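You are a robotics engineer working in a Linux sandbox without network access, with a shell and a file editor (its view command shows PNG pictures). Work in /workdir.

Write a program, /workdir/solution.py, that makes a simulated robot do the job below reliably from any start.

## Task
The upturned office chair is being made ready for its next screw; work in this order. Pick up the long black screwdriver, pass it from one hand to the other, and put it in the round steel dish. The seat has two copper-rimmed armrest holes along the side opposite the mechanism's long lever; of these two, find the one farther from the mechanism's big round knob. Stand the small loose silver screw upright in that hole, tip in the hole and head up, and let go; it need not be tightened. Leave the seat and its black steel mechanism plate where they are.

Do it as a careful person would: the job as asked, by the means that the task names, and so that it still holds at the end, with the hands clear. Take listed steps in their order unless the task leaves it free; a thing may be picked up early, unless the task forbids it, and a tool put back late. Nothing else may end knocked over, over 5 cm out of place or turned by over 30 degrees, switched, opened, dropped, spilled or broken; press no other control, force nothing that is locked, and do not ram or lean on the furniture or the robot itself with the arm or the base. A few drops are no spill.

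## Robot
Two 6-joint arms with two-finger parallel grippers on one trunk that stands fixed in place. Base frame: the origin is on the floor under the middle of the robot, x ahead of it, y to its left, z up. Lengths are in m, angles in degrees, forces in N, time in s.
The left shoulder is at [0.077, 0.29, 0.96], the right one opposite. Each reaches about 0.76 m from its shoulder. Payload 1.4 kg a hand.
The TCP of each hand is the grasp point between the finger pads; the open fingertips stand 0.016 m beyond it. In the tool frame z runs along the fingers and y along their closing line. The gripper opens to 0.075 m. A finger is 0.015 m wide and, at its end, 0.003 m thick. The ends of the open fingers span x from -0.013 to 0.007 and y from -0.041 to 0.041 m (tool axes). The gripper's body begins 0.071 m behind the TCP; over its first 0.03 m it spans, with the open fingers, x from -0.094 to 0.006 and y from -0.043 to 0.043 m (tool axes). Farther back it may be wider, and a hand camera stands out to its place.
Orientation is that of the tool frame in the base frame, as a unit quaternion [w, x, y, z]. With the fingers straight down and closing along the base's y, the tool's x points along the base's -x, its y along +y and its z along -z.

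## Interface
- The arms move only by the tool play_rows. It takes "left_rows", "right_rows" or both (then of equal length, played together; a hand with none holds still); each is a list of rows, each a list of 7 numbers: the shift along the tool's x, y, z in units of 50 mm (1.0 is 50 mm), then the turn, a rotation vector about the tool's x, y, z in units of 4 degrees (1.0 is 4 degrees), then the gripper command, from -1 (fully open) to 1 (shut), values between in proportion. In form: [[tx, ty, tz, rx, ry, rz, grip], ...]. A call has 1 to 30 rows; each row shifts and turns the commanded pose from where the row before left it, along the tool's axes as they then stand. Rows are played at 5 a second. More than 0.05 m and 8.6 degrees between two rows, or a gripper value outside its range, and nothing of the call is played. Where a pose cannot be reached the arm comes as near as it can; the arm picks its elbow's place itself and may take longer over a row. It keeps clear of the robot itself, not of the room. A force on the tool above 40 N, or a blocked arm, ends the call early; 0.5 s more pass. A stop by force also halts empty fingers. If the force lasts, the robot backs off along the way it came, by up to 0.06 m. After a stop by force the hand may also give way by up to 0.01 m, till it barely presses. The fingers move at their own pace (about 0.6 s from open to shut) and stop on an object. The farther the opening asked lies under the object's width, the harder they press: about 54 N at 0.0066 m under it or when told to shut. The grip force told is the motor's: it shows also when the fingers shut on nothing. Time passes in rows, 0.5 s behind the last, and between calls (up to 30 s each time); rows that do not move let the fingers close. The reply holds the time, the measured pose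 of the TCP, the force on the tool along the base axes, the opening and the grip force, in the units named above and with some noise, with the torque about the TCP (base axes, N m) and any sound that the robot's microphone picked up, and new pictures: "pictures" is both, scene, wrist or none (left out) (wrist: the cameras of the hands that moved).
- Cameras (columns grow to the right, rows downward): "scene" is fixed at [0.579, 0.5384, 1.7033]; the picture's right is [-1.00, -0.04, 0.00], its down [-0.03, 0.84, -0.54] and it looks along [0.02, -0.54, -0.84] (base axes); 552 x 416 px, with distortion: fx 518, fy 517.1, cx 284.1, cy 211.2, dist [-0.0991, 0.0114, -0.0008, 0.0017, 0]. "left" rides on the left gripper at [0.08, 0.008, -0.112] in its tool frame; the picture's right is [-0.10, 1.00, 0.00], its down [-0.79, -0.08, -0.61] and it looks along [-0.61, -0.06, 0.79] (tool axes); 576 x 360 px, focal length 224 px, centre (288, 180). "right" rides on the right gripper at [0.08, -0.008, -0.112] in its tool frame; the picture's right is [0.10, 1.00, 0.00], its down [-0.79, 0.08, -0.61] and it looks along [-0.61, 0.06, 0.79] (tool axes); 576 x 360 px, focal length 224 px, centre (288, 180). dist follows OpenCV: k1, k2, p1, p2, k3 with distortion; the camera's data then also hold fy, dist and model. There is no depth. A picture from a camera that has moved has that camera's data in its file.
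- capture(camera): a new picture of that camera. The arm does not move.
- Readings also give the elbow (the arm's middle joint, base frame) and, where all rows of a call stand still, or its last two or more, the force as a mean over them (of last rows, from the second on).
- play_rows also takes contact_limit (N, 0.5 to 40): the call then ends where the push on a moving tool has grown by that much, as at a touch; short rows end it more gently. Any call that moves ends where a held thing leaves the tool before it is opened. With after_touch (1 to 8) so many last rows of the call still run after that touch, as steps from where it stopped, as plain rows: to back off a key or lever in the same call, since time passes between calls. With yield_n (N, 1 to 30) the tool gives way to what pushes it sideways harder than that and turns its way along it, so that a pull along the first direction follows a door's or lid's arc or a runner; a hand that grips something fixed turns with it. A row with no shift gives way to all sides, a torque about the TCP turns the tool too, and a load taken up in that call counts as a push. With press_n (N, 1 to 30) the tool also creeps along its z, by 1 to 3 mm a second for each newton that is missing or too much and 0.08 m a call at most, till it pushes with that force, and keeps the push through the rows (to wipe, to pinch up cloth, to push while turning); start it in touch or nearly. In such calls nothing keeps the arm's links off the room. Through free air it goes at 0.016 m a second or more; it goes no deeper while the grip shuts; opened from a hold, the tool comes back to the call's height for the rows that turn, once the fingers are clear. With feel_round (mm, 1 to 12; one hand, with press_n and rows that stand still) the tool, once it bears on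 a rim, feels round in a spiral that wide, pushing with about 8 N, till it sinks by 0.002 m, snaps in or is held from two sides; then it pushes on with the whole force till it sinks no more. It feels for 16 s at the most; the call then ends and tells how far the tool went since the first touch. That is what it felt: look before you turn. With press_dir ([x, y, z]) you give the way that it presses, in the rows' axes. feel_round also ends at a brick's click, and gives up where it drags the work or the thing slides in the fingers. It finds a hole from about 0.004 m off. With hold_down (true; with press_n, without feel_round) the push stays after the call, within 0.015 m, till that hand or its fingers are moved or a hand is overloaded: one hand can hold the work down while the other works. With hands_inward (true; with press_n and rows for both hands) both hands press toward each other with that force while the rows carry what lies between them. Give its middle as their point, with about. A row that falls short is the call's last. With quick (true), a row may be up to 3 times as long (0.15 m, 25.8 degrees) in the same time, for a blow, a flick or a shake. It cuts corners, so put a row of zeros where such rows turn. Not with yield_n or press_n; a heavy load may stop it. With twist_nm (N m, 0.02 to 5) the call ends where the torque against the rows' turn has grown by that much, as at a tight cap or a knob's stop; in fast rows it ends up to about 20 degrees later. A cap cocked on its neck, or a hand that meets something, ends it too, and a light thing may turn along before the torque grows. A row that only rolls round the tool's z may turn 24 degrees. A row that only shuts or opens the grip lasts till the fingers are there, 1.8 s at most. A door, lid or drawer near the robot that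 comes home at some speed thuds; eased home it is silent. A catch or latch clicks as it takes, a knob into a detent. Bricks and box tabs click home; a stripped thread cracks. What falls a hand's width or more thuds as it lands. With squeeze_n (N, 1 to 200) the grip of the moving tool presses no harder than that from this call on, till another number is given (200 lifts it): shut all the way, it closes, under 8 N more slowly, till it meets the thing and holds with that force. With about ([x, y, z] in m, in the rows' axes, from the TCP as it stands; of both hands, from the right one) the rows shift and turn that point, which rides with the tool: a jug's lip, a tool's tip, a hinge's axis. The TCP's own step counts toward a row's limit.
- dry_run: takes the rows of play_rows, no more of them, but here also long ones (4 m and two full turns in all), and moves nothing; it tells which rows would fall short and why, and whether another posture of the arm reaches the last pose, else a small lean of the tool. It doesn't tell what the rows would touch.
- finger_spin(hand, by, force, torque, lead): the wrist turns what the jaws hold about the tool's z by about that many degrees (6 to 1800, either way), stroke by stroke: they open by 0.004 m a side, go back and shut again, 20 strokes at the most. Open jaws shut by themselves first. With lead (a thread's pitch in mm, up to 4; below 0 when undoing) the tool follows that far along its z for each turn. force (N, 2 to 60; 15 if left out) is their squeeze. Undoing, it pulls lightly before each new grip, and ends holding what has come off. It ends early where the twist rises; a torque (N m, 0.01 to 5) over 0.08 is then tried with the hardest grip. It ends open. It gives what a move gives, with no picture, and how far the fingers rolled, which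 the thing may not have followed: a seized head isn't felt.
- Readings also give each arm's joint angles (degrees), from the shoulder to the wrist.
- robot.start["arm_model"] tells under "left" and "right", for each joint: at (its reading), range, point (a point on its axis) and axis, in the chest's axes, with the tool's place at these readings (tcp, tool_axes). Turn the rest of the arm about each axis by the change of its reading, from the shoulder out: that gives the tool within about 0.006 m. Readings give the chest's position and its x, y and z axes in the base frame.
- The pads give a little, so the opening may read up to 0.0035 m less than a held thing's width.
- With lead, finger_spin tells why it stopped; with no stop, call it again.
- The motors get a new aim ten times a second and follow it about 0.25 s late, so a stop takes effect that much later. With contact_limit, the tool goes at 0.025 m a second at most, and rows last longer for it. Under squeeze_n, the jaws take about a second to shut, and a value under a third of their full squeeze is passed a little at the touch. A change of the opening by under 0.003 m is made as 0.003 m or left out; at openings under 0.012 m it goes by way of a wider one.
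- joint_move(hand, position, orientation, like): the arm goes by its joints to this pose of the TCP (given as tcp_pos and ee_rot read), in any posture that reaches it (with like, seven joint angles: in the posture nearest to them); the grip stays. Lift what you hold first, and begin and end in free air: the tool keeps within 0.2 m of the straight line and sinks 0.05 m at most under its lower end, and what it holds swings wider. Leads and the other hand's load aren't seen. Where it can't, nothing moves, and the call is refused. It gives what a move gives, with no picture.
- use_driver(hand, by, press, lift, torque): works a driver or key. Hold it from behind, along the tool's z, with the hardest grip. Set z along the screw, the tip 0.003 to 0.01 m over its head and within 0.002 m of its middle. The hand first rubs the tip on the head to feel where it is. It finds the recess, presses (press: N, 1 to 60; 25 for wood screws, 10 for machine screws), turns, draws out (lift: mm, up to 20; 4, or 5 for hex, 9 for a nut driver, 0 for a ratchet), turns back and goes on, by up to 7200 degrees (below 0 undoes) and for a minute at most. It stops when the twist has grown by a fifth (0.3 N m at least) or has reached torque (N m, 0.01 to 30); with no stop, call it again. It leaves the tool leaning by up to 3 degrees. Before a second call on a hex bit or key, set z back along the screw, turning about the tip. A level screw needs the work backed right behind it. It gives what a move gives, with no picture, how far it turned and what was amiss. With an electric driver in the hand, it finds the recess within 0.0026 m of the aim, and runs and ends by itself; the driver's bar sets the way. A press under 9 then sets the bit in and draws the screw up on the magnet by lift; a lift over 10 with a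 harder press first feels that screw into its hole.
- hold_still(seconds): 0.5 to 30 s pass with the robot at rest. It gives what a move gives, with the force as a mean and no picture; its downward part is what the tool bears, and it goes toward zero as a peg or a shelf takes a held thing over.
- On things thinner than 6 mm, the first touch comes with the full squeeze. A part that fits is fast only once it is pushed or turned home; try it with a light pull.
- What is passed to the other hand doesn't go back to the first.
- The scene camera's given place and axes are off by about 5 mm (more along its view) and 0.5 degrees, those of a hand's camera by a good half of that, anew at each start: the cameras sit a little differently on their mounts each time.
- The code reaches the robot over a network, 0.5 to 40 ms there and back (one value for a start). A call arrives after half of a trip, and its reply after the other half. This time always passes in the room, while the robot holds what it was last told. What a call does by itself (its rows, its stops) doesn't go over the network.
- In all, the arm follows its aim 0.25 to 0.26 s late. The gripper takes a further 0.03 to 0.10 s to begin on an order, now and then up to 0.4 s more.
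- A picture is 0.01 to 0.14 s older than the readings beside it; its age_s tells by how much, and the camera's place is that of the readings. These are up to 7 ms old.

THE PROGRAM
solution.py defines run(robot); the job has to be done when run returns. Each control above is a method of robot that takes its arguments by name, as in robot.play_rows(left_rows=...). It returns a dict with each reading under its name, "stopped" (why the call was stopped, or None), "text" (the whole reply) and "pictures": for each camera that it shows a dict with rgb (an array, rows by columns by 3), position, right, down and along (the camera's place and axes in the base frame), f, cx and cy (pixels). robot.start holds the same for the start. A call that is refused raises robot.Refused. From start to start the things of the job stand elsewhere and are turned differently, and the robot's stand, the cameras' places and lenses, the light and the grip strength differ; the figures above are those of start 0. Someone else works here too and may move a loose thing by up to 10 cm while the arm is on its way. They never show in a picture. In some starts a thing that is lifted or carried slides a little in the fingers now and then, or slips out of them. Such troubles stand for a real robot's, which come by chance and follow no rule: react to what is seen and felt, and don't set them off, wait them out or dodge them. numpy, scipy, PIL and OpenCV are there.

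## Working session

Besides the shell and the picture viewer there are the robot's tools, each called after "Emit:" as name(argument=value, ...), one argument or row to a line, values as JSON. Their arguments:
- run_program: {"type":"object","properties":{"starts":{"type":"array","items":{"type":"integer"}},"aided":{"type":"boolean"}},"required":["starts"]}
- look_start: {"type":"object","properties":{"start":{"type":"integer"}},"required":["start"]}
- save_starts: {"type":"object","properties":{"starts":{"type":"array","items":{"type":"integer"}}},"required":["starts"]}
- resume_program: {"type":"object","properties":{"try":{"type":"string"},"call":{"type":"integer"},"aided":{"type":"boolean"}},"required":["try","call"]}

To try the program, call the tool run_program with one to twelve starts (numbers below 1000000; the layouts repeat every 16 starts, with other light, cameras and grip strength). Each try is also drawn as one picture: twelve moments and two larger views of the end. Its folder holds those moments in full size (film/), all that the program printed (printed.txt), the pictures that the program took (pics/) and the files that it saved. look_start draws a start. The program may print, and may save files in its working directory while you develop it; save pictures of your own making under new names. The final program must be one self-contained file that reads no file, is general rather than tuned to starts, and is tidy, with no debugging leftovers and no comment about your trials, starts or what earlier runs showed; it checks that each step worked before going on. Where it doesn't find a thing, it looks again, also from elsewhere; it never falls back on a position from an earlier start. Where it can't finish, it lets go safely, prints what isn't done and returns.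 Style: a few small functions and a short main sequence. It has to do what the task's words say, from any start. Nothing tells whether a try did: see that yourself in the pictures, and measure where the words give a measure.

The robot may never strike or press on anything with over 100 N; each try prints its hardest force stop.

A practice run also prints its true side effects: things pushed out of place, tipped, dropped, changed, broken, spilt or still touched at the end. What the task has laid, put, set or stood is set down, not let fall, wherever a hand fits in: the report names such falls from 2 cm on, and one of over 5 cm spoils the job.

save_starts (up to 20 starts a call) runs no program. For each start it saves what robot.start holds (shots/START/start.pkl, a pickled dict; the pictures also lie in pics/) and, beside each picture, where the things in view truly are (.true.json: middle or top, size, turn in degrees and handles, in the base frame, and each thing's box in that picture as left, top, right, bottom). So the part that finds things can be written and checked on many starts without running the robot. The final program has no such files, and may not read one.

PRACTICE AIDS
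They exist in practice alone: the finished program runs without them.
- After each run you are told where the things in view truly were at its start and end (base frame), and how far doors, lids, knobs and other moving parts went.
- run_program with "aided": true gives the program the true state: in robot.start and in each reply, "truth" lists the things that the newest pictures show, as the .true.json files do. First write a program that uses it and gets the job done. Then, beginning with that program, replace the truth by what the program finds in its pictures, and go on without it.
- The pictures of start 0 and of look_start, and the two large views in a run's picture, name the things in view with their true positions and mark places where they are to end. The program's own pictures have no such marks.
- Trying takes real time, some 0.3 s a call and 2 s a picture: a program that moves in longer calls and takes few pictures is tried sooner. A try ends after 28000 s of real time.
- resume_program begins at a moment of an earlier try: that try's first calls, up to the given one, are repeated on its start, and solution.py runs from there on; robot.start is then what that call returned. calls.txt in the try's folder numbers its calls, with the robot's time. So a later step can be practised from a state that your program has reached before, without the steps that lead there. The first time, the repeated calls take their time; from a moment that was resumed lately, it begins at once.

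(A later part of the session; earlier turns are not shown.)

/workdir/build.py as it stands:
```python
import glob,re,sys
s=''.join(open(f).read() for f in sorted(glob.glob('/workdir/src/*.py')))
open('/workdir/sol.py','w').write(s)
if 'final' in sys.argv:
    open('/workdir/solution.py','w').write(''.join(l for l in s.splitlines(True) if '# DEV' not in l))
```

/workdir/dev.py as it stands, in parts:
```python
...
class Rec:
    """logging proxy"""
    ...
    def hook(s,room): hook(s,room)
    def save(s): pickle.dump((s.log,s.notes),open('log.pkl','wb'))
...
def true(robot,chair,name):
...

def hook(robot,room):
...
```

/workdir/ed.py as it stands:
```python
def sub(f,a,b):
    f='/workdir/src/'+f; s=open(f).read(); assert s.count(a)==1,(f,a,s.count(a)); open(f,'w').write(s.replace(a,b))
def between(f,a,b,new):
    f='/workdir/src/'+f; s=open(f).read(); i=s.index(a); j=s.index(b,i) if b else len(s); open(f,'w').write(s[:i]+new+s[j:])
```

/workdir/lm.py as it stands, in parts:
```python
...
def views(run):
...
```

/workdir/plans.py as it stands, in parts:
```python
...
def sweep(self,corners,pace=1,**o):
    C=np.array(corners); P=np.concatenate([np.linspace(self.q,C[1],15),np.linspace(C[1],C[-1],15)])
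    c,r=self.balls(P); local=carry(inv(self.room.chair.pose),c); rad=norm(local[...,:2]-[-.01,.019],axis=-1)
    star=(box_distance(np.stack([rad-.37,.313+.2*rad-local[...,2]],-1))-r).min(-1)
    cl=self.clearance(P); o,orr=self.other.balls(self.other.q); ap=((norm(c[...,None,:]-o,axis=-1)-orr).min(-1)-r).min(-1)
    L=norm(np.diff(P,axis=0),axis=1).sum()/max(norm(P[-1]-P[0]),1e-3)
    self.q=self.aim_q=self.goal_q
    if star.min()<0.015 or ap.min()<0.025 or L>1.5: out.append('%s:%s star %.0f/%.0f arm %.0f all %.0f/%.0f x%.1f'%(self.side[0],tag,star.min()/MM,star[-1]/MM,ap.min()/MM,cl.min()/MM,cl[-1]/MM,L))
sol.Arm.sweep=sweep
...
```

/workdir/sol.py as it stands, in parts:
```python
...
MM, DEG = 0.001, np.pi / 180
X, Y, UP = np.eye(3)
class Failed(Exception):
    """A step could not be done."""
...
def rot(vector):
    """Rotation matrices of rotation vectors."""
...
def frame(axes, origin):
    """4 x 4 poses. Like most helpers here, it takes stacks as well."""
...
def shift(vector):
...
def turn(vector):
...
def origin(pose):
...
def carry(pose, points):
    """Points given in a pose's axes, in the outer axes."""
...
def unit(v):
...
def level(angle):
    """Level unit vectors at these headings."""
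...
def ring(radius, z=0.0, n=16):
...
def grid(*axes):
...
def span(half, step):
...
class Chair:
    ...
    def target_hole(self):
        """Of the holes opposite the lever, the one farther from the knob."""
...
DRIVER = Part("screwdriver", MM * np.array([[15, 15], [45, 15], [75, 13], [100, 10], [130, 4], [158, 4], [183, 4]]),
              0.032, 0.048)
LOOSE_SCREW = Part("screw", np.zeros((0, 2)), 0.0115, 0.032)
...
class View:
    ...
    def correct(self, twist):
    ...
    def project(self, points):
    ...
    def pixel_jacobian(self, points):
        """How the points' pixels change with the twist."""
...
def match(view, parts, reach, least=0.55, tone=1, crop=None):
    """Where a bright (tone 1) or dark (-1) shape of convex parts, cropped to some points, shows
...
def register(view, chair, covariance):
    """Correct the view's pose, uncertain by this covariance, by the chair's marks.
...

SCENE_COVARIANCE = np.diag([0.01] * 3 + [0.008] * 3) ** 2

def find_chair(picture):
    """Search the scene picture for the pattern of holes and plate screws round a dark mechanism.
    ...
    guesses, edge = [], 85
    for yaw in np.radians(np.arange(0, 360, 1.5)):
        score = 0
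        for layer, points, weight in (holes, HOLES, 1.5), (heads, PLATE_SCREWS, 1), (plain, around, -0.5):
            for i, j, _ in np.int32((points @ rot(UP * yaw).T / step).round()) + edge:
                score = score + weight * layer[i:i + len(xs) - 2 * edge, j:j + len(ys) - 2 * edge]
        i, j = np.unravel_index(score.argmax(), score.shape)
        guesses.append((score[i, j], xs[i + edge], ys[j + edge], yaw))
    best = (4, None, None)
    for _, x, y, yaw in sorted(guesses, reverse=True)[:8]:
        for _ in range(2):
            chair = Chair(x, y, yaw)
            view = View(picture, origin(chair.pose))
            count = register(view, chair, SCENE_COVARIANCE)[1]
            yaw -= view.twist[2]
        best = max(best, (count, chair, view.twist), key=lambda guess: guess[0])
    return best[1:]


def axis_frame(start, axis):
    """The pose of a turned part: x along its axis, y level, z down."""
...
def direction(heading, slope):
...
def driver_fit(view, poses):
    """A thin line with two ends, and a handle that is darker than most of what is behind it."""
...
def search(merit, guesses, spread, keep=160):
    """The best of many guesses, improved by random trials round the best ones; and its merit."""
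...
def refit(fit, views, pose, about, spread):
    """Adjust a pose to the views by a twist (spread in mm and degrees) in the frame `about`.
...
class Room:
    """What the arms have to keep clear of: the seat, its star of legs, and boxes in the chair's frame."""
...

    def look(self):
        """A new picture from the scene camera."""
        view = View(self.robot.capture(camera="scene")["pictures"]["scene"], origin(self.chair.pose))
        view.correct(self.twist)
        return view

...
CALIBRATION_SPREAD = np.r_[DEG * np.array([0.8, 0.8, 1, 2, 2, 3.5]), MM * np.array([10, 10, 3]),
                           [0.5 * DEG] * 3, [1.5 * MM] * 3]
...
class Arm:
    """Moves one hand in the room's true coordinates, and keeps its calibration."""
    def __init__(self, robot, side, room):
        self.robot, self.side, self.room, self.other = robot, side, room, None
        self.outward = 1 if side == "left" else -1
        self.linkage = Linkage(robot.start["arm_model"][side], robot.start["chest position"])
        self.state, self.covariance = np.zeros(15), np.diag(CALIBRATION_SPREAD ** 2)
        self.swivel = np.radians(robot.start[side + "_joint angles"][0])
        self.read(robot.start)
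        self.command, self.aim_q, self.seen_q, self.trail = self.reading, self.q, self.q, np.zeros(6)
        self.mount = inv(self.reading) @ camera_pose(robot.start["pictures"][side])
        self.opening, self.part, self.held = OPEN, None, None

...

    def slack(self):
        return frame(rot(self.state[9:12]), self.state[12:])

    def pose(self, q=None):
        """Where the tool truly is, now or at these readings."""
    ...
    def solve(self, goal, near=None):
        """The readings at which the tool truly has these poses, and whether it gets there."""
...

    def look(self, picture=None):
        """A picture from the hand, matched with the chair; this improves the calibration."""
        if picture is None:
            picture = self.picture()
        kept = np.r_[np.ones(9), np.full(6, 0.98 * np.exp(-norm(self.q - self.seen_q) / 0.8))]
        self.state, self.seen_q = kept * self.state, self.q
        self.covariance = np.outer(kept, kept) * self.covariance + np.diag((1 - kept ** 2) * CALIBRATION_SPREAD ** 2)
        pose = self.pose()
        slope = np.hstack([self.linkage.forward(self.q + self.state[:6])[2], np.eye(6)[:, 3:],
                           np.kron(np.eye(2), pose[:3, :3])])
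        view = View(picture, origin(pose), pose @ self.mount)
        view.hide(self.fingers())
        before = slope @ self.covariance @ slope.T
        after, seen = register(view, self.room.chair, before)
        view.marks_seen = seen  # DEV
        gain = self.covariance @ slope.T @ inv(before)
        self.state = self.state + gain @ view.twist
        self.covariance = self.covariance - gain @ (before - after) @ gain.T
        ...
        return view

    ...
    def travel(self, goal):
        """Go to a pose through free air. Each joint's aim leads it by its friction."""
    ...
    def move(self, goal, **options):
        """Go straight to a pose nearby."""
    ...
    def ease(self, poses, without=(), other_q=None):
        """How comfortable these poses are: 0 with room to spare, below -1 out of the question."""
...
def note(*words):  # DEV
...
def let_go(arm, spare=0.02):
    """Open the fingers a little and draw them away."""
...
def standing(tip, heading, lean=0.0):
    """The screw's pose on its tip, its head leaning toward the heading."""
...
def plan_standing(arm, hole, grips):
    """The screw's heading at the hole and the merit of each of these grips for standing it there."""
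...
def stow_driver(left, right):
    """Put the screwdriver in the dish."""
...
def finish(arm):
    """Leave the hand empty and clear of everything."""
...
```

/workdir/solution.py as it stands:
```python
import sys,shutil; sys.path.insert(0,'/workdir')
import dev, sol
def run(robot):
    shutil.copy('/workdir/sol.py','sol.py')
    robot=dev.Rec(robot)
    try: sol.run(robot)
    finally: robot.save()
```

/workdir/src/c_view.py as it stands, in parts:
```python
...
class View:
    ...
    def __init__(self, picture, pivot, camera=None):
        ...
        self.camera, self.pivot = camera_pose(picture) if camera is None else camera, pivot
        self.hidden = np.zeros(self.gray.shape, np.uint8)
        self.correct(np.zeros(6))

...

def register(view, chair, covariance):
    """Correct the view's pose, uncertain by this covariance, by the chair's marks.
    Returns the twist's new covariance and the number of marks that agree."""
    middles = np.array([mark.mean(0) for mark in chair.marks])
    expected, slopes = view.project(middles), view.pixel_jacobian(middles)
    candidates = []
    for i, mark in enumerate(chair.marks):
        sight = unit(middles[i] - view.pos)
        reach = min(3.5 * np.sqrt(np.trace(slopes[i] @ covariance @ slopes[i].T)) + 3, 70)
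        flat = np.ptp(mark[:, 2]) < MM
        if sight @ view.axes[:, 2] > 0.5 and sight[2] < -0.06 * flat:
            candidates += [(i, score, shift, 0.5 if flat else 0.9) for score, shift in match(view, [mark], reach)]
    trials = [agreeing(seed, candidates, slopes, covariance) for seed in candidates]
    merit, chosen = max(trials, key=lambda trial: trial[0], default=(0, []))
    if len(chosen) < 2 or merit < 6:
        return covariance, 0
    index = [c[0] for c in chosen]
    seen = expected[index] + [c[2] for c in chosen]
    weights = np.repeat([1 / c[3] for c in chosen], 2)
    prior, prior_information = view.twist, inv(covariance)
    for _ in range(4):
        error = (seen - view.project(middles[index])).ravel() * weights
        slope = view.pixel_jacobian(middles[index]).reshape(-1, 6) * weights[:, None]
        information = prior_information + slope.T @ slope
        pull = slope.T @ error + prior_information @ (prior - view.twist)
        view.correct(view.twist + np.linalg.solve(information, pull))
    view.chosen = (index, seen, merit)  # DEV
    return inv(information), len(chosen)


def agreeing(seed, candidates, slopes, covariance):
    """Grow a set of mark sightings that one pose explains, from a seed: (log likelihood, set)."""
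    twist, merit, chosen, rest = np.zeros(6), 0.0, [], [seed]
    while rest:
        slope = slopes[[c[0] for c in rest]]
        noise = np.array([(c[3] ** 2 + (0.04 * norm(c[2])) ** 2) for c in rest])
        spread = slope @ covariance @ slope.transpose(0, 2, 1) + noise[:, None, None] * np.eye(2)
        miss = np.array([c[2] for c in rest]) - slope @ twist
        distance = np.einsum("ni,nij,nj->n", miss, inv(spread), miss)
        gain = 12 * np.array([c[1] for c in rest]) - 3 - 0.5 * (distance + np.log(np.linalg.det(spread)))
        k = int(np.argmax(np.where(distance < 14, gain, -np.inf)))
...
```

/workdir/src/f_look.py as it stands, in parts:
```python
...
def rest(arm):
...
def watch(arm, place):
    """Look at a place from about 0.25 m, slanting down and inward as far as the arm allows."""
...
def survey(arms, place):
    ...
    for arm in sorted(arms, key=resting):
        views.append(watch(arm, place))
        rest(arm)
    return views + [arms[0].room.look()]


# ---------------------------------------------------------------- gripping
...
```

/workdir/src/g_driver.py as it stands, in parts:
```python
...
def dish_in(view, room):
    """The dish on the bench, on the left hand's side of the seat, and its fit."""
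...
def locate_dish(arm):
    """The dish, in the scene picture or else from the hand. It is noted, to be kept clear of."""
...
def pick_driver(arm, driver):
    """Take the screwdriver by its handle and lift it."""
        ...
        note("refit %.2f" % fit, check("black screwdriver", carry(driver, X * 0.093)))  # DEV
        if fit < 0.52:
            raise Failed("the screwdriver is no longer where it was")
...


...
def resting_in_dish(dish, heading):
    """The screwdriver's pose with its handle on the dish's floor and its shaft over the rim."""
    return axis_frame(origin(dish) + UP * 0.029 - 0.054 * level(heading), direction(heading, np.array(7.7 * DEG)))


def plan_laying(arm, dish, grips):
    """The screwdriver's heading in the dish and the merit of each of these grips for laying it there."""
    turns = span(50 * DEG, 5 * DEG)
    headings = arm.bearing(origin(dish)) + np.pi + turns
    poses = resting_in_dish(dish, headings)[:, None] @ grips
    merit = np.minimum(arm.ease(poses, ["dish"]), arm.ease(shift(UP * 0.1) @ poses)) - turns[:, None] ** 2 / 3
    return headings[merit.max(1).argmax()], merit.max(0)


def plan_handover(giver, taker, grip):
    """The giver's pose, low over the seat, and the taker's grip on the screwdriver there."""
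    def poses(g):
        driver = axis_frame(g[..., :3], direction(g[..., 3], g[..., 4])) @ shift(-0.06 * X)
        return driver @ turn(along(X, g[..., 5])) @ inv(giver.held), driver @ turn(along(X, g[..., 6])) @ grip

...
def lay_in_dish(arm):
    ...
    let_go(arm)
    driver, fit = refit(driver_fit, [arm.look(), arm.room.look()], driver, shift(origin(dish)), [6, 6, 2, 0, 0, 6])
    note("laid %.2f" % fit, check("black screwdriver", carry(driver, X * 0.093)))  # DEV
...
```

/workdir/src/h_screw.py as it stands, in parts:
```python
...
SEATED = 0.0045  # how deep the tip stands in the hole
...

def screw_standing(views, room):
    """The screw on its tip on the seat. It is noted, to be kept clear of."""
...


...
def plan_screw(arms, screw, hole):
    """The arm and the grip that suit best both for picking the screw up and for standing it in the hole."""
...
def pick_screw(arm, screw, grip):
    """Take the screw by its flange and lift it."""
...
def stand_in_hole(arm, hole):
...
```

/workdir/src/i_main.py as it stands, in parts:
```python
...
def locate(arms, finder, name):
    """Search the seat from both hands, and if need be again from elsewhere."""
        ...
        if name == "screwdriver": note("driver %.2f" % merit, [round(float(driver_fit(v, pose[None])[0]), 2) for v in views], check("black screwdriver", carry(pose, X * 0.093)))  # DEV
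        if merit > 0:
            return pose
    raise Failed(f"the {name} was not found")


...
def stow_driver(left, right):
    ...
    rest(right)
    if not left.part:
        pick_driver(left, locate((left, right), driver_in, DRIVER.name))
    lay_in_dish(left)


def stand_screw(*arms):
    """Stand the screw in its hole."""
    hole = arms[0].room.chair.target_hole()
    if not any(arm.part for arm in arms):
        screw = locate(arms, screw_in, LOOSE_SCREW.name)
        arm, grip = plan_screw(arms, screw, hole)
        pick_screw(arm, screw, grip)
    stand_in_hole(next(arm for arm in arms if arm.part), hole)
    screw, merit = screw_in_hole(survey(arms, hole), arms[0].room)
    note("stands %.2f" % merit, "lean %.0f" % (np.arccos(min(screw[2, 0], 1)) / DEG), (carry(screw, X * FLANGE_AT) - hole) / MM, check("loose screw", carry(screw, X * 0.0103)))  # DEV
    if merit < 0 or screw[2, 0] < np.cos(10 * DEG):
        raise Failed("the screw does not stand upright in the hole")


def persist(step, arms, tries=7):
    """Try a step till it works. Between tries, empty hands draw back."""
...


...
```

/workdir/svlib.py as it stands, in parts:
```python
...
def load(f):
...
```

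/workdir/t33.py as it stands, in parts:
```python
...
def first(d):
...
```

```bash
cd /workdir && cat > t34.py <<'EOF'
from t33 import *
for d in sys.argv[1:]:
  for v,room,C,slope,arm in first(d):
    if v.side!='right': continue
    chair=room.chair
    v.correct(np.r_[np.array([-3.6,5.5,1.5])*DEG,np.array([5,0,-25])*MM]); v.chosen=0,0,0
    print(d,register(v,chair,C)[1],v.twist[:3]/DEG,v.twist[3:]/MM,v.chosen[0],v.chosen[2],v.twist@inv(C)@v.twist)
    mid=np.array([m.mean(0) for m in chair.marks]); true=v.project(mid); v.correct(np.zeros(6)); exp=v.project(mid); sl=v.pixel_jacobian(mid)
    for i,m in enumerate(chair.marks):
        reach=min(3.5*np.sqrt(np.trace(sl[i]@C@sl[i].T))+3,70); c=match(v,[m],reach)
        print(i,true[i].round(),'shift',(true[i]-exp[i]).round(),'reach %.0f'%reach,' '.join('%.2f%s'%(s,'*' if norm(sh-true[i]+exp[i])<3 else '') for s,sh in c))
EOF
python3 t34.py runs/035_start181 runs/029_start140
```

```text
runs/035_start181 6 [-5.18  5.2   1.21] [-10.39  -2.72 -25.35] [8, 0, 13, 12, 4, 14] 17.00645947512192 10.232629872874577
0 [285.  70.] shift [-1. 54.] reach 70 0.71*
1 [ 71. -32.] shift [37. 73.] reach 70 
2 [208. 172.] shift [-4. 28.] reach 68 0.78 0.77 0.71 0.71 0.68
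3 [142. 157.] shift [-3. 26.] reach 70 0.82 0.78 0.77 0.68 0.67
4 [256. 139.] shift [-3. 37.] reach 70 0.73* 0.57 0.57
5 [13. 64.] shift [17. 36.] reach 70 0.66 0.58
6 [228. 164.] shift [-4. 30.] reach 70 0.71 0.69 0.66 0.65 0.60
7 [ 80. 128.] shift [ 2. 26.] reach 70 0.80 0.70 0.66 0.66 0.65
8 [283.  54.] shift [-0. 59.] reach 70 0.60 0.60 0.59 0.58 0.58*
9 [232.  11.] shift [ 9. 71.] reach 70 
10 [  -0. -113.] shift [ 72. 111.] reach 70 
11 [-434. -345.] shift [312. 254.] reach 70 
12 [354.  75.] shift [-9. 59.] reach 70 0.62*
13 [395. 108.] shift [-13.  53.] reach 70 0.77*
14 [368. 144.] shift [-9. 42.] reach 70 0.56* 0.56
15 [351. 153.] shift [-8. 40.] reach 70 0.74 0.70 0.58
16 [322. 166.] shift [-6. 36.] reach 70 0.65 0.58 0.56
17 [312. 171.] shift [-6. 34.] reach 68 0.65 0.65 0.64 0.58 0.56
18 [299. 174.] shift [-6. 33.] reach 66 0.66 0.63 0.62
runs/029_start140 0 [-3.6  5.5  1.5] [  5.   0. -25.] 0 0 17.179298245678627
0 [299. 106.] shift [-2. 37.] reach 70 0.71 0.64 0.61 0.58
1 [132.  20.] shift [ 5. 51.] reach 70 
2 [162. 155.] shift [-6. 32.] reach 70 0.63 0.63 0.63 0.61 0.61
3 [ 78. 140.] shift [-8. 34.] reach 70 0.78 0.72 0.72 0.71 0.71
4 [244. 142.] shift [-3. 33.] reach 70 0.59 0.57 0.57 0.55
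5 [-33.  67.] shift [-6. 44.] reach 70 
6 [195. 153.] shift [-5. 32.] reach 70 0.66 0.63 0.60 0.56
7 [  7. 116.] shift [-9. 37.] reach 70 0.59 0.59
8 [304.  99.] shift [-2. 39.] reach 70 0.56
9 [280.  73.] shift [ 0. 43.] reach 70 0.66 0.56
10 [100. -36.] shift [11. 62.] reach 70 
11 [-644. -488.] shift [ 68. 148.] reach 70 
12 [350. 115.] shift [-4. 36.] reach 70 
13 [367. 132.] shift [-5. 33.] reach 70 
14 [335. 147.] shift [-5. 31.] reach 67 0.63 0.59 0.56
15 [318. 151.] shift [-5. 31.] reach 64 0.66 0.61 0.59 0.58
16 [289. 157.] shift [-5. 30.] reach 60 0.68 0.55 0.55
17 [277. 159.] shift [-5. 30.] reach 59 0.70 0.56
18 [263. 160.] shift [-5. 30.] reach 59 0.66 0.60
```

```bash
cd /workdir && cat > t35.py <<'EOF'
import glob,pickle,numpy as np,collections
first=[];later=[]
for d in sorted(glob.glob('runs/029*')+glob.glob('runs/03*')):
    for i,f in enumerate(sorted(glob.glob(d+'/sv_*.pkl'))):
        for w in pickle.load(open(f,'rb'))['views'][:2]:
            m=w.get('chosen',(0,0,0))[2]
            (later if i else first).append((round(m),w['marks_seen'],f[5:-4].replace('_start',':').replace('/sv_','@'),w['side'][0]))
print(len(first),sorted(first)[:16]); print(len(later),[x for x in sorted(later) if ':181' not in x[2]][:24])
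EOF
python3 t35.py
```

```text
72 [(0, 0, '029:140@010', 'r'), (0, 0, '035:181@012', 'r'), (7, 5, '034:170@012', 'r'), (8, 4, '029:133@010', 'r'), (9, 7, '032:154@012', 'r'), (12, 4, '029:139@010', 'r'), (14, 8, '034:154@012', 'r'), (15, 7, '032:156@012', 'r'), (16, 6, '029:137@010', 'r'), (17, 7, '034:156@012', 'r'), (17, 8, '035:172@012', 'r'), (18, 5, '031:152@012', 'r'), (18, 5, '035:173@012', 'r'), (20, 5, '029:132@010', 'r'), (20, 7, '035:176@012', 'r'), (21, 5, '034:166@012', 'r')]
232 [(7, 2, '030:149@147', 'r'), (15, 3, '030:149@109', 'r'), (15, 5, '029:140@058', 'r'), (24, 4, '029:132@107', 'r'), (24, 5, '035:180@211', 'r'), (26, 6, '035:180@067', 'r'), (27, 6, '034:170@086', 'r'), (28, 5, '029:139@064', 'r'), (28, 6, '029:137@144', 'r'), (31, 6, '029:134@063', 'r'), (31, 6, '030:149@128', 'r'), (32, 6, '034:166@067', 'r'), (33, 5, '030:149@123', 'r'), (33, 5, '032:153@210', 'r'), (33, 6, '034:167@035', 'r'), (33, 6, '035:177@090', 'r'), (33, 7, '029:137@042', 'r'), (33, 7, '031:147@087', 'r'), (34, 6, '029:132@058', 'r'), (34, 6, '030:146@062', 'r'), (34, 6, '030:146@092', 'r'), (34, 6, '030:146@114', 'r'), (34, 6, '032:156@085', 'r'), (34, 7, '029:137@095', 'r')]
```

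```bash
cd /workdir && cp -r src src_bak_035 && cat > /tmp/e3.py <<'EOF'
from ed import *
between('c_view.py','def register(view, chair, covariance):','def agreeing(','''def register(view, chair, covariance):
    """Correct the view's pose, uncertain by this covariance, by the chair's marks. If they don't show
    clearly where they are expected, other poses are tried. Returns the new covariance and the merit."""
    prior = view.twist
    best = fit_marks(view, chair, prior, covariance, prior, covariance)
    if best[0] < 25 and np.trace(covariance[:3, :3]) > (2.5 * DEG) ** 2:
        for start in np.random.default_rng(0).multivariate_normal(prior, 2 * covariance, 30):
            _, twist, left = fit_marks(view, chair, start, covariance / 3, prior, covariance)
            merit, twist, left = fit_marks(view, chair, twist, 4 * left, prior, covariance)
            best = max(best, (merit - 0.5 * (twist - prior) @ inv(covariance) @ (twist - prior) - 10, twist, left),
                       key=lambda trial: trial[0])
    view.correct(best[1])
    return best[2], best[0]


def fit_marks(view, chair, start, spread, prior, covariance):
    """Look for the marks round where a twist puts them: (merit, best twist, its covariance)."""
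    view.correct(start)
    middles = np.array([mark.mean(0) for mark in chair.marks])
    expected, slopes = view.project(middles), view.pixel_jacobian(middles)
    candidates = []
    for i, mark in enumerate(chair.marks):
        sight = unit(middles[i] - view.pos)
        reach = min(3.5 * np.sqrt(np.trace(slopes[i] @ spread @ slopes[i].T)) + 3, 70)
        flat = np.ptp(mark[:, 2]) < MM
        if sight @ view.axes[:, 2] > 0.5 and sight[2] < -0.06 * flat:
            candidates += [(i, score, shift, 0.5 if flat else 0.9) for score, shift in match(view, [mark], reach)]
    trials = [agreeing(seed, candidates, slopes, spread) for seed in candidates]
    merit, chosen = max(trials, key=lambda trial: trial[0], default=(0, []))
    if len(chosen) < 2 or merit < 6:
        return 0, prior, covariance
    index = [c[0] for c in chosen]
    seen = expected[index] + [c[2] for c in chosen]
    weights = np.repeat([1 / c[3] for c in chosen], 2)
    for _ in range(4):
        error = (seen - view.project(middles[index])).ravel() * weights
        slope = view.pixel_jacobian(middles[index]).reshape(-1, 6) * weights[:, None]
        information = inv(covariance) + slope.T @ slope
        view.correct(view.twist + np.linalg.solve(information, slope.T @ error + inv(covariance) @ (prior - view.twist)))
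    view.chosen = (index, seen, merit)  # DEV
    return merit, view.twist, inv(information)


''')
EOF
PYTHONPATH=/workdir python3 /tmp/e3.py && python3 build.py && cat > t36.py <<'EOF'
# landscape of the multi-start: merits of right and wrong hypotheses
from t33 import *
import time
for d in sys.argv[1:]:
  for v,room,C,slope,arm in first(glob.glob('runs/'+d.replace(':','_start'))[0]):
    if v.side!='right': continue
    z=np.zeros(6); t0=time.time(); H=[]
    m0,t00,_=fit_marks(v,room.chair,z,C,z,C)
    for s in np.random.default_rng(0).multivariate_normal(z,2*C,30):
        m,t,l=fit_marks(v,room.chair,s,C/3,z,C)
        if m==0: continue
        m2,t,l=fit_marks(v,room.chair,t,4*l,z,C); H.append((m2-0.5*t@inv(C)@t,m,t))
    H.sort(key=lambda h:-h[0]); best=H[0][2]
    def px(t): v.correct(t); return v.project(room.chair.target_hole()+ring(0.05,n=3))
    same=[norm(px(h[2])-px(best),axis=1).max()<5 for h in H]
    print(d,'direct %.0f'%m0,'off %.0f'%norm(px(t00)-px(best),axis=1).max(),'best %.0f/%.0f x%d'%(H[0][0],H[0][1],sum(same)),'others',['%.0f/%.0f'%h[:2] for h,s in zip(H,same) if not s][:3],best[:3]/DEG,best[3:]/MM,'%.0fs'%(time.time()-t0),flush=True)
EOF
python3 t36.py 035:181 029:140 034:170 029:133 032:154 029:139 034:154 032:156 029:137 035:172 031:152
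```

```text
035:181 direct 0 off 72 best 39/10 x3 others [] [-5.04  5.08  1.48] [-10.14  -3.27 -25.79] 1s
029:140 direct 0 off 26 best 21/6 x1 others [] [-2.13  1.73  2.56] [ -2.8    5.27 -15.01] 1s
034:170 direct 7 off 1 best 33/14 x3 others [] [-3.79  4.77  1.06] [  5.73  -9.37 -22.12] 1s
029:133 direct 8 off 0 best 31/13 x4 others [] [-3.17  4.96  1.58] [  8.58  -0.39 -26.2 ] 1s
032:154 direct 9 off 1 best 35/19 x5 others [] [-3.77  4.45  1.15] [ 18.47 -24.21 -21.64] 1s
029:139 direct 12 off 0 best 23/8 x4 others ['14/9'] [-3.92 -2.6   1.98] [ 4.11 -1.34 -2.8 ] 1s
034:154 direct 14 off 0 best 42/27 x5 others [] [-3.68  4.05  0.86] [ 18.15 -23.91 -22.34] 1s
032:156 direct 15 off 1 best 33/11 x6 others [] [-3.27  2.87  4.14] [ -3.25  -9.35 -16.65] 1s
029:137 direct 16 off 0 best 43/22 x8 others ['13/8', '5/8'] [-1.65  2.7   1.5 ] [ -0.19  -8.21 -16.26] 1s
035:172 direct 17 off 1 best 37/9 x7 others [] [-3.12  3.02  3.72] [ -6.17  -4.69 -16.87] 1s
031:152 direct 18 off 1 best 42/25 x8 others ['18/9', '12/8'] [ 0.64 -1.06 -0.37] [-0.01  8.43 -0.94] 1s
```

```bash
cd /workdir && cat > /tmp/e4.py <<'EOF'
from ed import *
between('c_view.py','def register(view, chair, covariance):','def agreeing(','''def register(view, chair, covariance, spread=None, least=6):
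    """Correct the view's pose, uncertain by this covariance, by the chair's marks. They are looked for
    within a spread of its present pose. Returns the new covariance and the merit of the match."""
    spread = covariance if spread is None else spread
    middles = np.array([mark.mean(0) for mark in chair.marks])
    expected, slopes = view.project(middles), view.pixel_jacobian(middles)
    candidates = []
    for i, mark in enumerate(chair.marks):
        sight = unit(middles[i] - view.pos)
        reach = min(3.5 * np.sqrt(np.trace(slopes[i] @ spread @ slopes[i].T)) + 3, 70)
        flat = np.ptp(mark[:, 2]) < MM
        if sight @ view.axes[:, 2] > 0.5 and sight[2] < -0.06 * flat:
            candidates += [(i, score, shift, 0.5 if flat else 0.9) for score, shift in match(view, [mark], reach)]
    trials = [agreeing(seed, candidates, slopes, spread) for seed in candidates]
    merit, chosen = max(trials, key=lambda trial: trial[0], default=(0, []))
    if len(chosen) < 2 or merit < least:
        view.correct(np.zeros(6))
        return covariance, 0
    index = [c[0] for c in chosen]
    seen = expected[index] + [c[2] for c in chosen]
    weights = np.repeat([1 / c[3] for c in chosen], 2)
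    for _ in range(4):
        error = (seen - view.project(middles[index])).ravel() * weights
        slope = view.pixel_jacobian(middles[index]).reshape(-1, 6) * weights[:, None]
        information = inv(covariance) + slope.T @ slope
        view.correct(view.twist + np.linalg.solve(information, slope.T @ error - inv(covariance) @ view.twist))
    view.chosen = (index, seen, merit)  # DEV
    return inv(information), merit


def register_afresh(view, chair, covariance):
    """The same for a view that may be far off, so that the marks look different: many poses are tried."""
    best = (20, np.zeros(6), covariance, 0)
    for start in np.random.default_rng(0).multivariate_normal(np.zeros(6), 1.5 * covariance, 120):
        view.correct(start)
        left, merit = register(view, chair, covariance, covariance / 3, 3)
        if merit:
            left, merit = register(view, chair, covariance, 4 * left)
            odds = merit - 0.5 * view.twist @ inv(covariance) @ view.twist
            best = max(best, (odds, view.twist, left, merit), key=lambda guess: guess[0])
    view.correct(best[1])
    return best[2:]


''')
EOF
PYTHONPATH=/workdir python3 /tmp/e4.py && python3 build.py && cat > t37.py <<'EOF'
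# robustness of the first match against extra pose errors
from t33 import *
import time
rng=np.random.default_rng(1); N=int(sys.argv[1]); tot=[]
for d in sorted(sum([glob.glob(f'runs/{p}*') for p in sys.argv[2:]],[])):
  for v,room,C,slope,arm in first(d):
    if v.side!='right': continue
    def px(): return v.project(room.chair.target_hole()+ring(0.05,n=3))
    t0=time.time(); _,m=register_afresh(v,room.chair,C); ref=px(); tw=v.twist; o='%s m%.0f odds %.0f %.0fs '%(d[5:],m,m-.5*tw@inv(C)@tw,time.time()-t0)
    if m:
      true=frame(v.axes,v.pos); hand=frame(rot(tw[:3]),v.pivot+tw[3:])@shift(-v.pivot); piv=carry(hand,v.pivot)
      for k in range(N):
        e=rng.multivariate_normal(np.zeros(6),1.5**2*C); T=frame(rot(e[:3]),piv+e[3:])@shift(-piv); v.camera=T@true; v.pivot=piv+e[3:]
        v.correct(np.zeros(6)); _,m1=register(v,room.chair,C); r1='-' if not m1 else 'ok' if norm(px()-ref,axis=1).max()<5 else 'BAD'
        _,m2=register_afresh(v,room.chair,C); r2='-' if not m2 else 'ok' if norm(px()-ref,axis=1).max()<5 else 'BAD'
        tot.append((r1,r2)); o+=' %s/%s(%.0f)'%(r1,r2,e@inv(C)@e)
    if 'BAD' in o or '/-' in o or m<35: print(o,flush=True)
import collections; print(collections.Counter(r[0] for r in tot),collections.Counter(r[1] for r in tot))
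EOF
timeout 570 python3 t37.py 2 029 034 035
```

```text
029_start134 m49 odds 48 5s  -/-(25) -/ok(25)
029_start139 m29 odds 28 3s  -/ok(6) -/ok(10)
029_start140 m23 odds 21 3s  -/-(6) -/-(11)
034_start166 m43 odds 42 5s  -/-(42) -/ok(7)
035_start179 m54 odds 53 5s  ok/ok(8) BAD/ok(39)
Counter({'ok': 37, '-': 16, 'BAD': 1}) Counter({'ok': 50, '-': 4})
```

```bash
cd /workdir && cat > /tmp/e5.py <<'EOF'
from ed import *
sub('d_find.py','    best = (4, None, None)\n','    best = (20, None, None)\n')
sub('d_find.py','''            count = register(view, chair, SCENE_COVARIANCE)[1]
''','''            merit = register(view, chair, SCENE_COVARIANCE)[1]
''')
sub('d_find.py','''        best = max(best, (count, chair, view.twist), key=lambda guess: guess[0])
''','''        best = max(best, (merit, chair, view.twist), key=lambda guess: guess[0])
        CHAIRS.append((merit, x, y, yaw))  # DEV
''')
sub('d_find.py','''SCENE_COVARIANCE = ''','''CHAIRS = []  # DEV
SCENE_COVARIANCE = ''')
sub('e_arm.py','''        self.state, self.covariance = np.zeros(15), np.diag(CALIBRATION_SPREAD ** 2)
''','''        self.state = np.zeros(15)
        self.doubt()
''')
sub('e_arm.py','''    def slack(self):
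''','''    def doubt(self):
        """Treat the calibration as unknown."""
        self.covariance, self.calibrated = np.diag(CALIBRATION_SPREAD ** 2), False

    def slack(self):
''')
sub('e_arm.py','''    def look(self, picture=None):
        """A picture from the hand, matched with the chair; this improves the calibration."""
        if picture is None:
            picture = self.picture()
''','''    def look(self):
        """A picture from the hand, matched with the chair; this improves the calibration."""
        picture = self.picture()
''')
sub('e_arm.py','''        after, seen = register(view, self.room.chair, before)
        view.marks_seen = seen  # DEV
''','''        after, merit = (register if self.calibrated else register_afresh)(view, self.room.chair, before)
        self.calibrated |= merit > 0
        view.marks_seen = round(merit)  # DEV
''')
EOF
PYTHONPATH=/workdir python3 /tmp/e5.py && python3 build.py && cat > t38.py <<'EOF'
import pickle,glob,numpy as np,sol
from sol import *
P=[pickle.load(open(f'shots/{s}/start.pkl','rb'))['pictures']['scene'] for s in range(32)]
for d in sorted(glob.glob('runs/03[45]*')): P.append(pickle.load(open(d+'/log.pkl','rb'))[0][0][2]['pictures']['scene'])
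out=[]
for p in P:
    sol.CHAIRS.clear(); c,t=find_chair(p); G=np.array(sol.CHAIRS); b=G[G[:,0].argmax()]
    far=(norm(G[:,1:3]-b[1:3],axis=1)>0.02)|(np.abs(np.sin((G[:,3]-b[3])/2))>0.05)
    out.append('%.0f/%.0f%s'%(b[0],G[far,0].max(initial=0),'' if abs(np.sin(b[3]/2))<0.02 else '!!'))
print(*out)
EOF
python3 t38.py
```

```text
Traceback (most recent call last):
  File "/workdir/t38.py", line 3, in <module>
    P=[pickle.load(open(f'shots/{s}/start.pkl','rb'))['pictures']['scene'] for s in range(32)]
                   ~~~~^^^^^^^^^^^^^^^^^^^^^^^^^^^^^
FileNotFoundError: [Errno 2] No such file or directory: 'shots/9/start.pkl'
```

```bash
cd /workdir && sed -i "s|P=\[pickle.load(open(f'shots/{s}/start.pkl','rb'))\['pictures'\]\['scene'\] for s in range(32)\]|P=[pickle.load(open(f,'rb'))['pictures']['scene'] for f in sorted(glob.glob('shots/*/start.pkl'))]|; s|for d in sorted(glob.glob('runs/03\[45\]\*')): P.append(pickle.load(open(d+'/log.pkl','rb'))|for d in sorted(glob.glob('runs/03[45]*/log.pkl')): P.append(pickle.load(open(d,'rb'))|" t38.py && python3 t38.py
```

```text
60/0 72/25 54/17 80/26 76/23 82/26 52/0 76/27 38/7 54/0 81/24 52/7 49/8 55/24 62/12 52/28 62/0 71/11 70/25 65/18 53/10 80/8 52/0 58/26 68/11 86/25 62/7 59/19 41/0 63/23 47/0 70/27 69/22 46/0 52/0 65/7 48/20 70/0 52/24 63/25 78/22 64/8 74/22 67/26 62/25 70/24 67/23 57/0
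```

```bash
cd /workdir && cat > /tmp/e6.py <<'EOF'
from ed import *
sub('d_find.py','''        CHAIRS.append((merit, x, y, yaw))  # DEV
''','')
sub('d_find.py','''CHAIRS = []  # DEV
''','')
sub('e_arm.py','''        after, merit = (register if self.calibrated else register_afresh)(view, self.room.chair, before)
        self.calibrated |= merit > 0
        view.marks_seen = round(merit)  # DEV
''','''        after, view.merit = (register if self.calibrated else register_afresh)(view, self.room.chair, before)
        self.calibrated |= view.merit > 0
        view.marks_seen = round(view.merit)  # DEV
''')
sub('c_view.py','''        self.hidden = np.zeros(self.gray.shape, np.uint8)
''','''        self.hidden, self.merit = np.zeros(self.gray.shape, np.uint8), 0
''')
sub('f_look.py','''        views.append(watch(arm, place))
        rest(arm)
''','''        views.append(watch(arm, place))
        if not views[-1].merit:
            arm.doubt()
        rest(arm)
''')
sub('i_main.py','''        if merit > 0:
''','''        if merit > 0 and all(arm.calibrated for arm in arms):
''')
EOF
PYTHONPATH=/workdir python3 /tmp/e6.py && python3 build.py; grep -v "standing\|dish\|mount" runs/035_start180/notes.txt | sed -n '12,40p' | cut -c1-420; echo; grep "rim\|in \[\|plan\|held\|gripped" runs/035_start175/notes.txt | cut -c1-420
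```

```text
[45] gauged 0.24 5 [158.3   0.    2.7] err [ 0.9 -1.4 -2.9] tilt 39
[50] gauged 0.36 0 [158.3   0.    2.5] err [0.3 2.2 2.8] tilt 40
[60] laid 0.80 err [-3.3  0.8  1. ] tilt 46
[67] screw -0.67 1.35 -0.08 [14, 6] err [ 0.5 -0.4  0.3] tilt 0
[67] plan left merit [-0.0, -0.01] tilt 48
[69] refit 0.99 11 err [ 0.3 -0.6  0.3] tilt 0
[71] refit 0.93 9 err [ 0.5 -0.4  0.2] tilt 0
[77] gripped 0.0116 off [-0.9  0.2  0.5] elbow 98
[81] held 0.65 [13.5 -1.3 20.2] [-0.   0.9  1.7]
[83] over 9 err [-0.1 -0.3 -1.8] tilt 1
[85] over 8 err [-0.1 -0.9 -2. ] tilt 1
[91] rim -1.9
[166] missed [ 0.6 -0.2 -2. ] [-0.3 -0.1 -2.3] [ 1.6 -0.5 -2.1] [-1.5 -0.8 -1.9] [ 2.1  1.3 -2. ] [ 2.2 -0.  -1.8] [ 0.1 -0.7 -2.3] [ 0.3  1.1 -2.1] [-1.1  0.6 -2.3] [ 3.6 -0.4 -2.2] [ 1.4 -1.1 -2.3] [-1.6 -0.9 -2.6]
[168] FAILED the screw does not go into the hole
[170] held 0.67 [14.1 -0.6 20.7] [ 0.   0.1 -2.1]
[172] over 9 err [-0.1 -0.9 -3.3] tilt 2
[174] over 9 err [-0.2 -0.8 -2.5] tilt 2
[181] rim -3.1
[201] in [ 2.7 -0.5 -3. ] [ 2.2 -0.4 -3.3] [ 0.7 -0.5 -7.6] [-0.1 -0.4 -7.8]
[201] lean 0.9 err [-0.5 -0.3 -3.5] tilt 0
[211] stands 0.99 lean 0 [-0.  -0.3 12.1] err [ 0.7 -0.3 -0.2] tilt 0

[21] gripped 0.0329 off [-0.6  2.2  2.3] elbow 54
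[61] plan right merit [-200.0, -2.45] tilt 54
[89] gripped 0.0115 off [-0.   1.   1.5] elbow 31
[93] held 0.59 [10.1 -0.  16.8] [-0.  -0.5 -0.1]
[102] rim -0.4
[161] in [-1.9  0.4 -0.6] [-0.5  0.4 -0.7] [-1.3 -0.  -0.6] [-3.2 -0.1 -1. ] [-0.   0.1 -0.5] [-2.1 -1.1 -0.9] [-0.1 -0.8 -0.6] [ 0.8 -0.4 -0.7] [-4.2 -0.6 -4. ] [-3.2 -0.6 -5.6]
```

```bash
cd /workdir && cat > /tmp/e7.py <<'EOF'
from ed import *
sub('g_driver.py','if fit < 0.52:','if fit < 0.45:')
sub('g_driver.py','''    return axis_frame(origin(dish) + UP * 0.029 - 0.054 * level(heading), direction(heading, np.array(7.7 * DEG)))
''','''    return axis_frame(origin(dish) + UP * 0.029 - 0.054 * level(heading), direction(heading, np.array(7.7 * DEG)))


def stowed(arm):
    """Whether the hand's camera and the scene camera show the screwdriver in the dish."""
    views = [arm.look(), arm.room.look()]
    dish = dish_in(views[1], arm.room)[0]

    def merit(g):
        poses = resting_in_dish(shift(g[:, :3]) @ dish, g[:, 3])
        return np.mean([driver_fit(view, poses) for view in views], 0) - (norm(g[:, :3], axis=1) / 0.04) ** 4

    guesses = grid(span(0.02, 0.005), span(0.02, 0.005), [0], np.arange(0, 360, 4) * DEG)
    fit = search(merit, guesses, [0.004, 0.004, 0.001, 3 * DEG])[1]
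    note("laid %.2f" % fit)  # DEV
    return fit > 0.6
''')
between('g_driver.py','''    driver, fit = refit(driver_fit, [arm.look(), arm.room.look()], driver, shift(origin(dish)), [6, 6, 2, 0, 0, 6])''',None,'''    if not stowed(arm):
        raise Failed("the screwdriver is not to be seen in the dish")
''')
sub('i_main.py','''    if not left.part:
        pick_driver(left, locate((left, right), driver_in, DRIVER.name))
''','''    if not left.part:
        watch(left, origin(locate_dish(left)))
        if stowed(left):
            return
        pick_driver(left, locate((left, right), driver_in, DRIVER.name))
''')
between('i_main.py','def stand_screw(','def persist(','''def stand_screw(*arms):
    """Stand the screw in its hole."""
    hole = arms[0].room.chair.target_hole()
    if not any(arm.part for arm in arms):
        screw = locate(arms, screw_in, LOOSE_SCREW.name)
        if seated(screw, hole):
            return
        arm, grip = plan_screw(arms, screw, hole)
        pick_screw(arm, screw, grip)
    stand_in_hole(next(arm for arm in arms if arm.part), hole)
    if not seated(locate(arms, screw_in, LOOSE_SCREW.name), hole):
        raise Failed("the screw does not stand upright in the hole")


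''')
sub('h_screw.py','''def screw_standing(views, room):''','''def seated(screw, hole):
    """Whether the screw stands upright with its tip down in the hole."""
    note("stands", 0, "lean %.0f" % (np.arccos(min(screw[2, 0], 1)) / DEG), (origin(screw) - hole) / MM)  # DEV
    return screw[2, 0] > np.cos(10 * DEG) and screw[2, 3] < hole[2] - SEATED / 2


def screw_standing(views, room):''')
EOF
PYTHONPATH=/workdir python3 /tmp/e7.py && python3 build.py && cat replay.py; python3 - <<'EOF'
import glob
for d in sorted(glob.glob('/workdir/runs/03[45]*/notes.txt')):
    print([l.split()[2] for l in open(d) if l.split()[1]=='dish'],end=' ')
EOF
```

```text
# replay.py run...: replays logs with the current sol.py and dumps survey views to sv/
import sys,pickle,glob,os,numpy as np,sol
class Done(Exception): pass
class Fake:
    class Refused(Exception): pass
    def __init__(s,log): s.log_=log; s.i=0; s.start=log[0][2]; s.views=[]
    def hook(s,room): s.room=room
    def __getattr__(s,n):
        def call(**k):
            s.i+=1
            if s.i>=len(s.log_) or s.log_[s.i][0]!=n: raise Done((s.i,n))
            return s.log_[s.i][2]
        return call
def truth(f,name):
    for n,k,o in f.log_[:f.i+1][::-1]:
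        T={t['name']:t for t in o.get('truth') or []}
        if name in T:
            c=np.array([t for t in f.start['truth'] if t['name']=='chair seat'][0]['centre']); c[2]=sol.SEAT_Z
            return sol.carry(f.room.chair.pose,np.array(T[name]['centre'])-c),T[name].get('tilt')
sol.note=lambda *w: None
survey=sol.survey
for run in sys.argv[1:]:
    f=Fake(pickle.load(open(f'runs/{run}/log.pkl','rb'))[0])
    def s2(arms,place,*a):
        v=survey(arms,place,*a); r=arms[0].room
        pickle.dump(dict(views=[dict(w.__dict__,rgb=w.rgb.astype(np.uint8),gray=None) for w in v],chair=r.chair.pose,screw=truth(f,'loose screw'),driver=truth(f,'black screwdriver')),open(f'sv/{run}_{f.i:03d}.pkl','wb'))
        return v
    sol.survey=s2
    try: sol.run(f); print(run,'end',f.i,len(f.log_))
    except Done as d: print(run,'diverged',d)
['0.72', '0.72', '0.77', '0.62'] ['0.83', '0.82', '0.78', '0.64'] ['0.82', '0.83', '0.79', '0.66'] ['0.77', '0.78', '0.73', '0.63'] ['0.82', '0.82', '0.81', '0.57'] ['0.90', '0.90', '0.88', '0.78', '0.67'] ['0.76', '0.76', '0.75', '0.38'] ['0.75', '0.73', '0.73', '0.61'] ['0.79', '0.79', '0.82', '0.61'] ['0.75', '0.75', '0.73', '0.64'] ['0.74', '0.76', '0.76', '0.66'] ['0.82', '0.82', '0.66', '0.58'] ['0.77', '0.77', '0.77', '0.76', '0.42'] ['0.81', '0.78', '0.81', '0.50'] ['0.81', '0.78', '0.74', '0.73'] ['0.75', '0.77', '0.77', '0.47'] ['0.71'] ['0.77', '0.76', '0.73', '0.65'] ['0.84', '0.82', '0.77', '0.63'] 
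```

```bash
cd /workdir && cat > lyingdriver.py <<'EOF'
import sys,shutil; sys.path.insert(0,'/workdir')
import dev, sol
from sol import *
PLACES=[[-.16,.1],[-.165,.13],[-.15,.06],[-.16,.15],[-.153,.17],[-.17,.07],[-.13,.18],[-.1,.19]]
def body(robot):
    room=Room(robot); robot.hook(room)
    arms=left,right=Arm(robot,'left',room),Arm(robot,'right',room); left.other,right.other=right,left
    for s in get_ready,pass_driver,stow_driver: persist(s,arms)
    sol.note('=== AGAIN'); stow_driver(*arms)
    rng=np.random.default_rng(int(abs(robot.start['left_tcp_pos'][0])*1e4))
    def drop(*arms):
        screw=locate(arms,screw_in,'screw'); arm,grip=plan_screw(arms,screw,room.chair.target_hole()); pick_screw(arm,screw,grip)
        p=carry(room.chair.pose,[*PLACES[rng.integers(len(PLACES))],0.0]); h=plan_standing(arm,p,inv(arm.held)[None])[0]
        arm.travel(standing(p+UP*0.03,h)@inv(arm.held))
        G=shift(p+UP*0.008)@turn(level(rng.uniform(0,7,12))*28*DEG)@standing(np.zeros(3),h)@inv(arm.held)
        arm.move(G[np.argmax(np.minimum(arm.ease(G),-1.5))])
        let_go(arm); rest(arm)
    for cycle in range(3):
        sol.note('=== DROP',cycle); persist(drop,arms,3)
        sol.note('=== RECOVER',cycle); persist(stand_screw,arms,4)
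    for a in arms: finish(a)
def run(robot):
    shutil.copy('/workdir/sol.py','sol.py')
    robot=dev.Rec(robot)
    try: body(robot)
    except Failed as e: print('gave up',e)
    finally: robot.save()
EOF
cp lyingdriver.py solution.py
```

```text
(no output)
```

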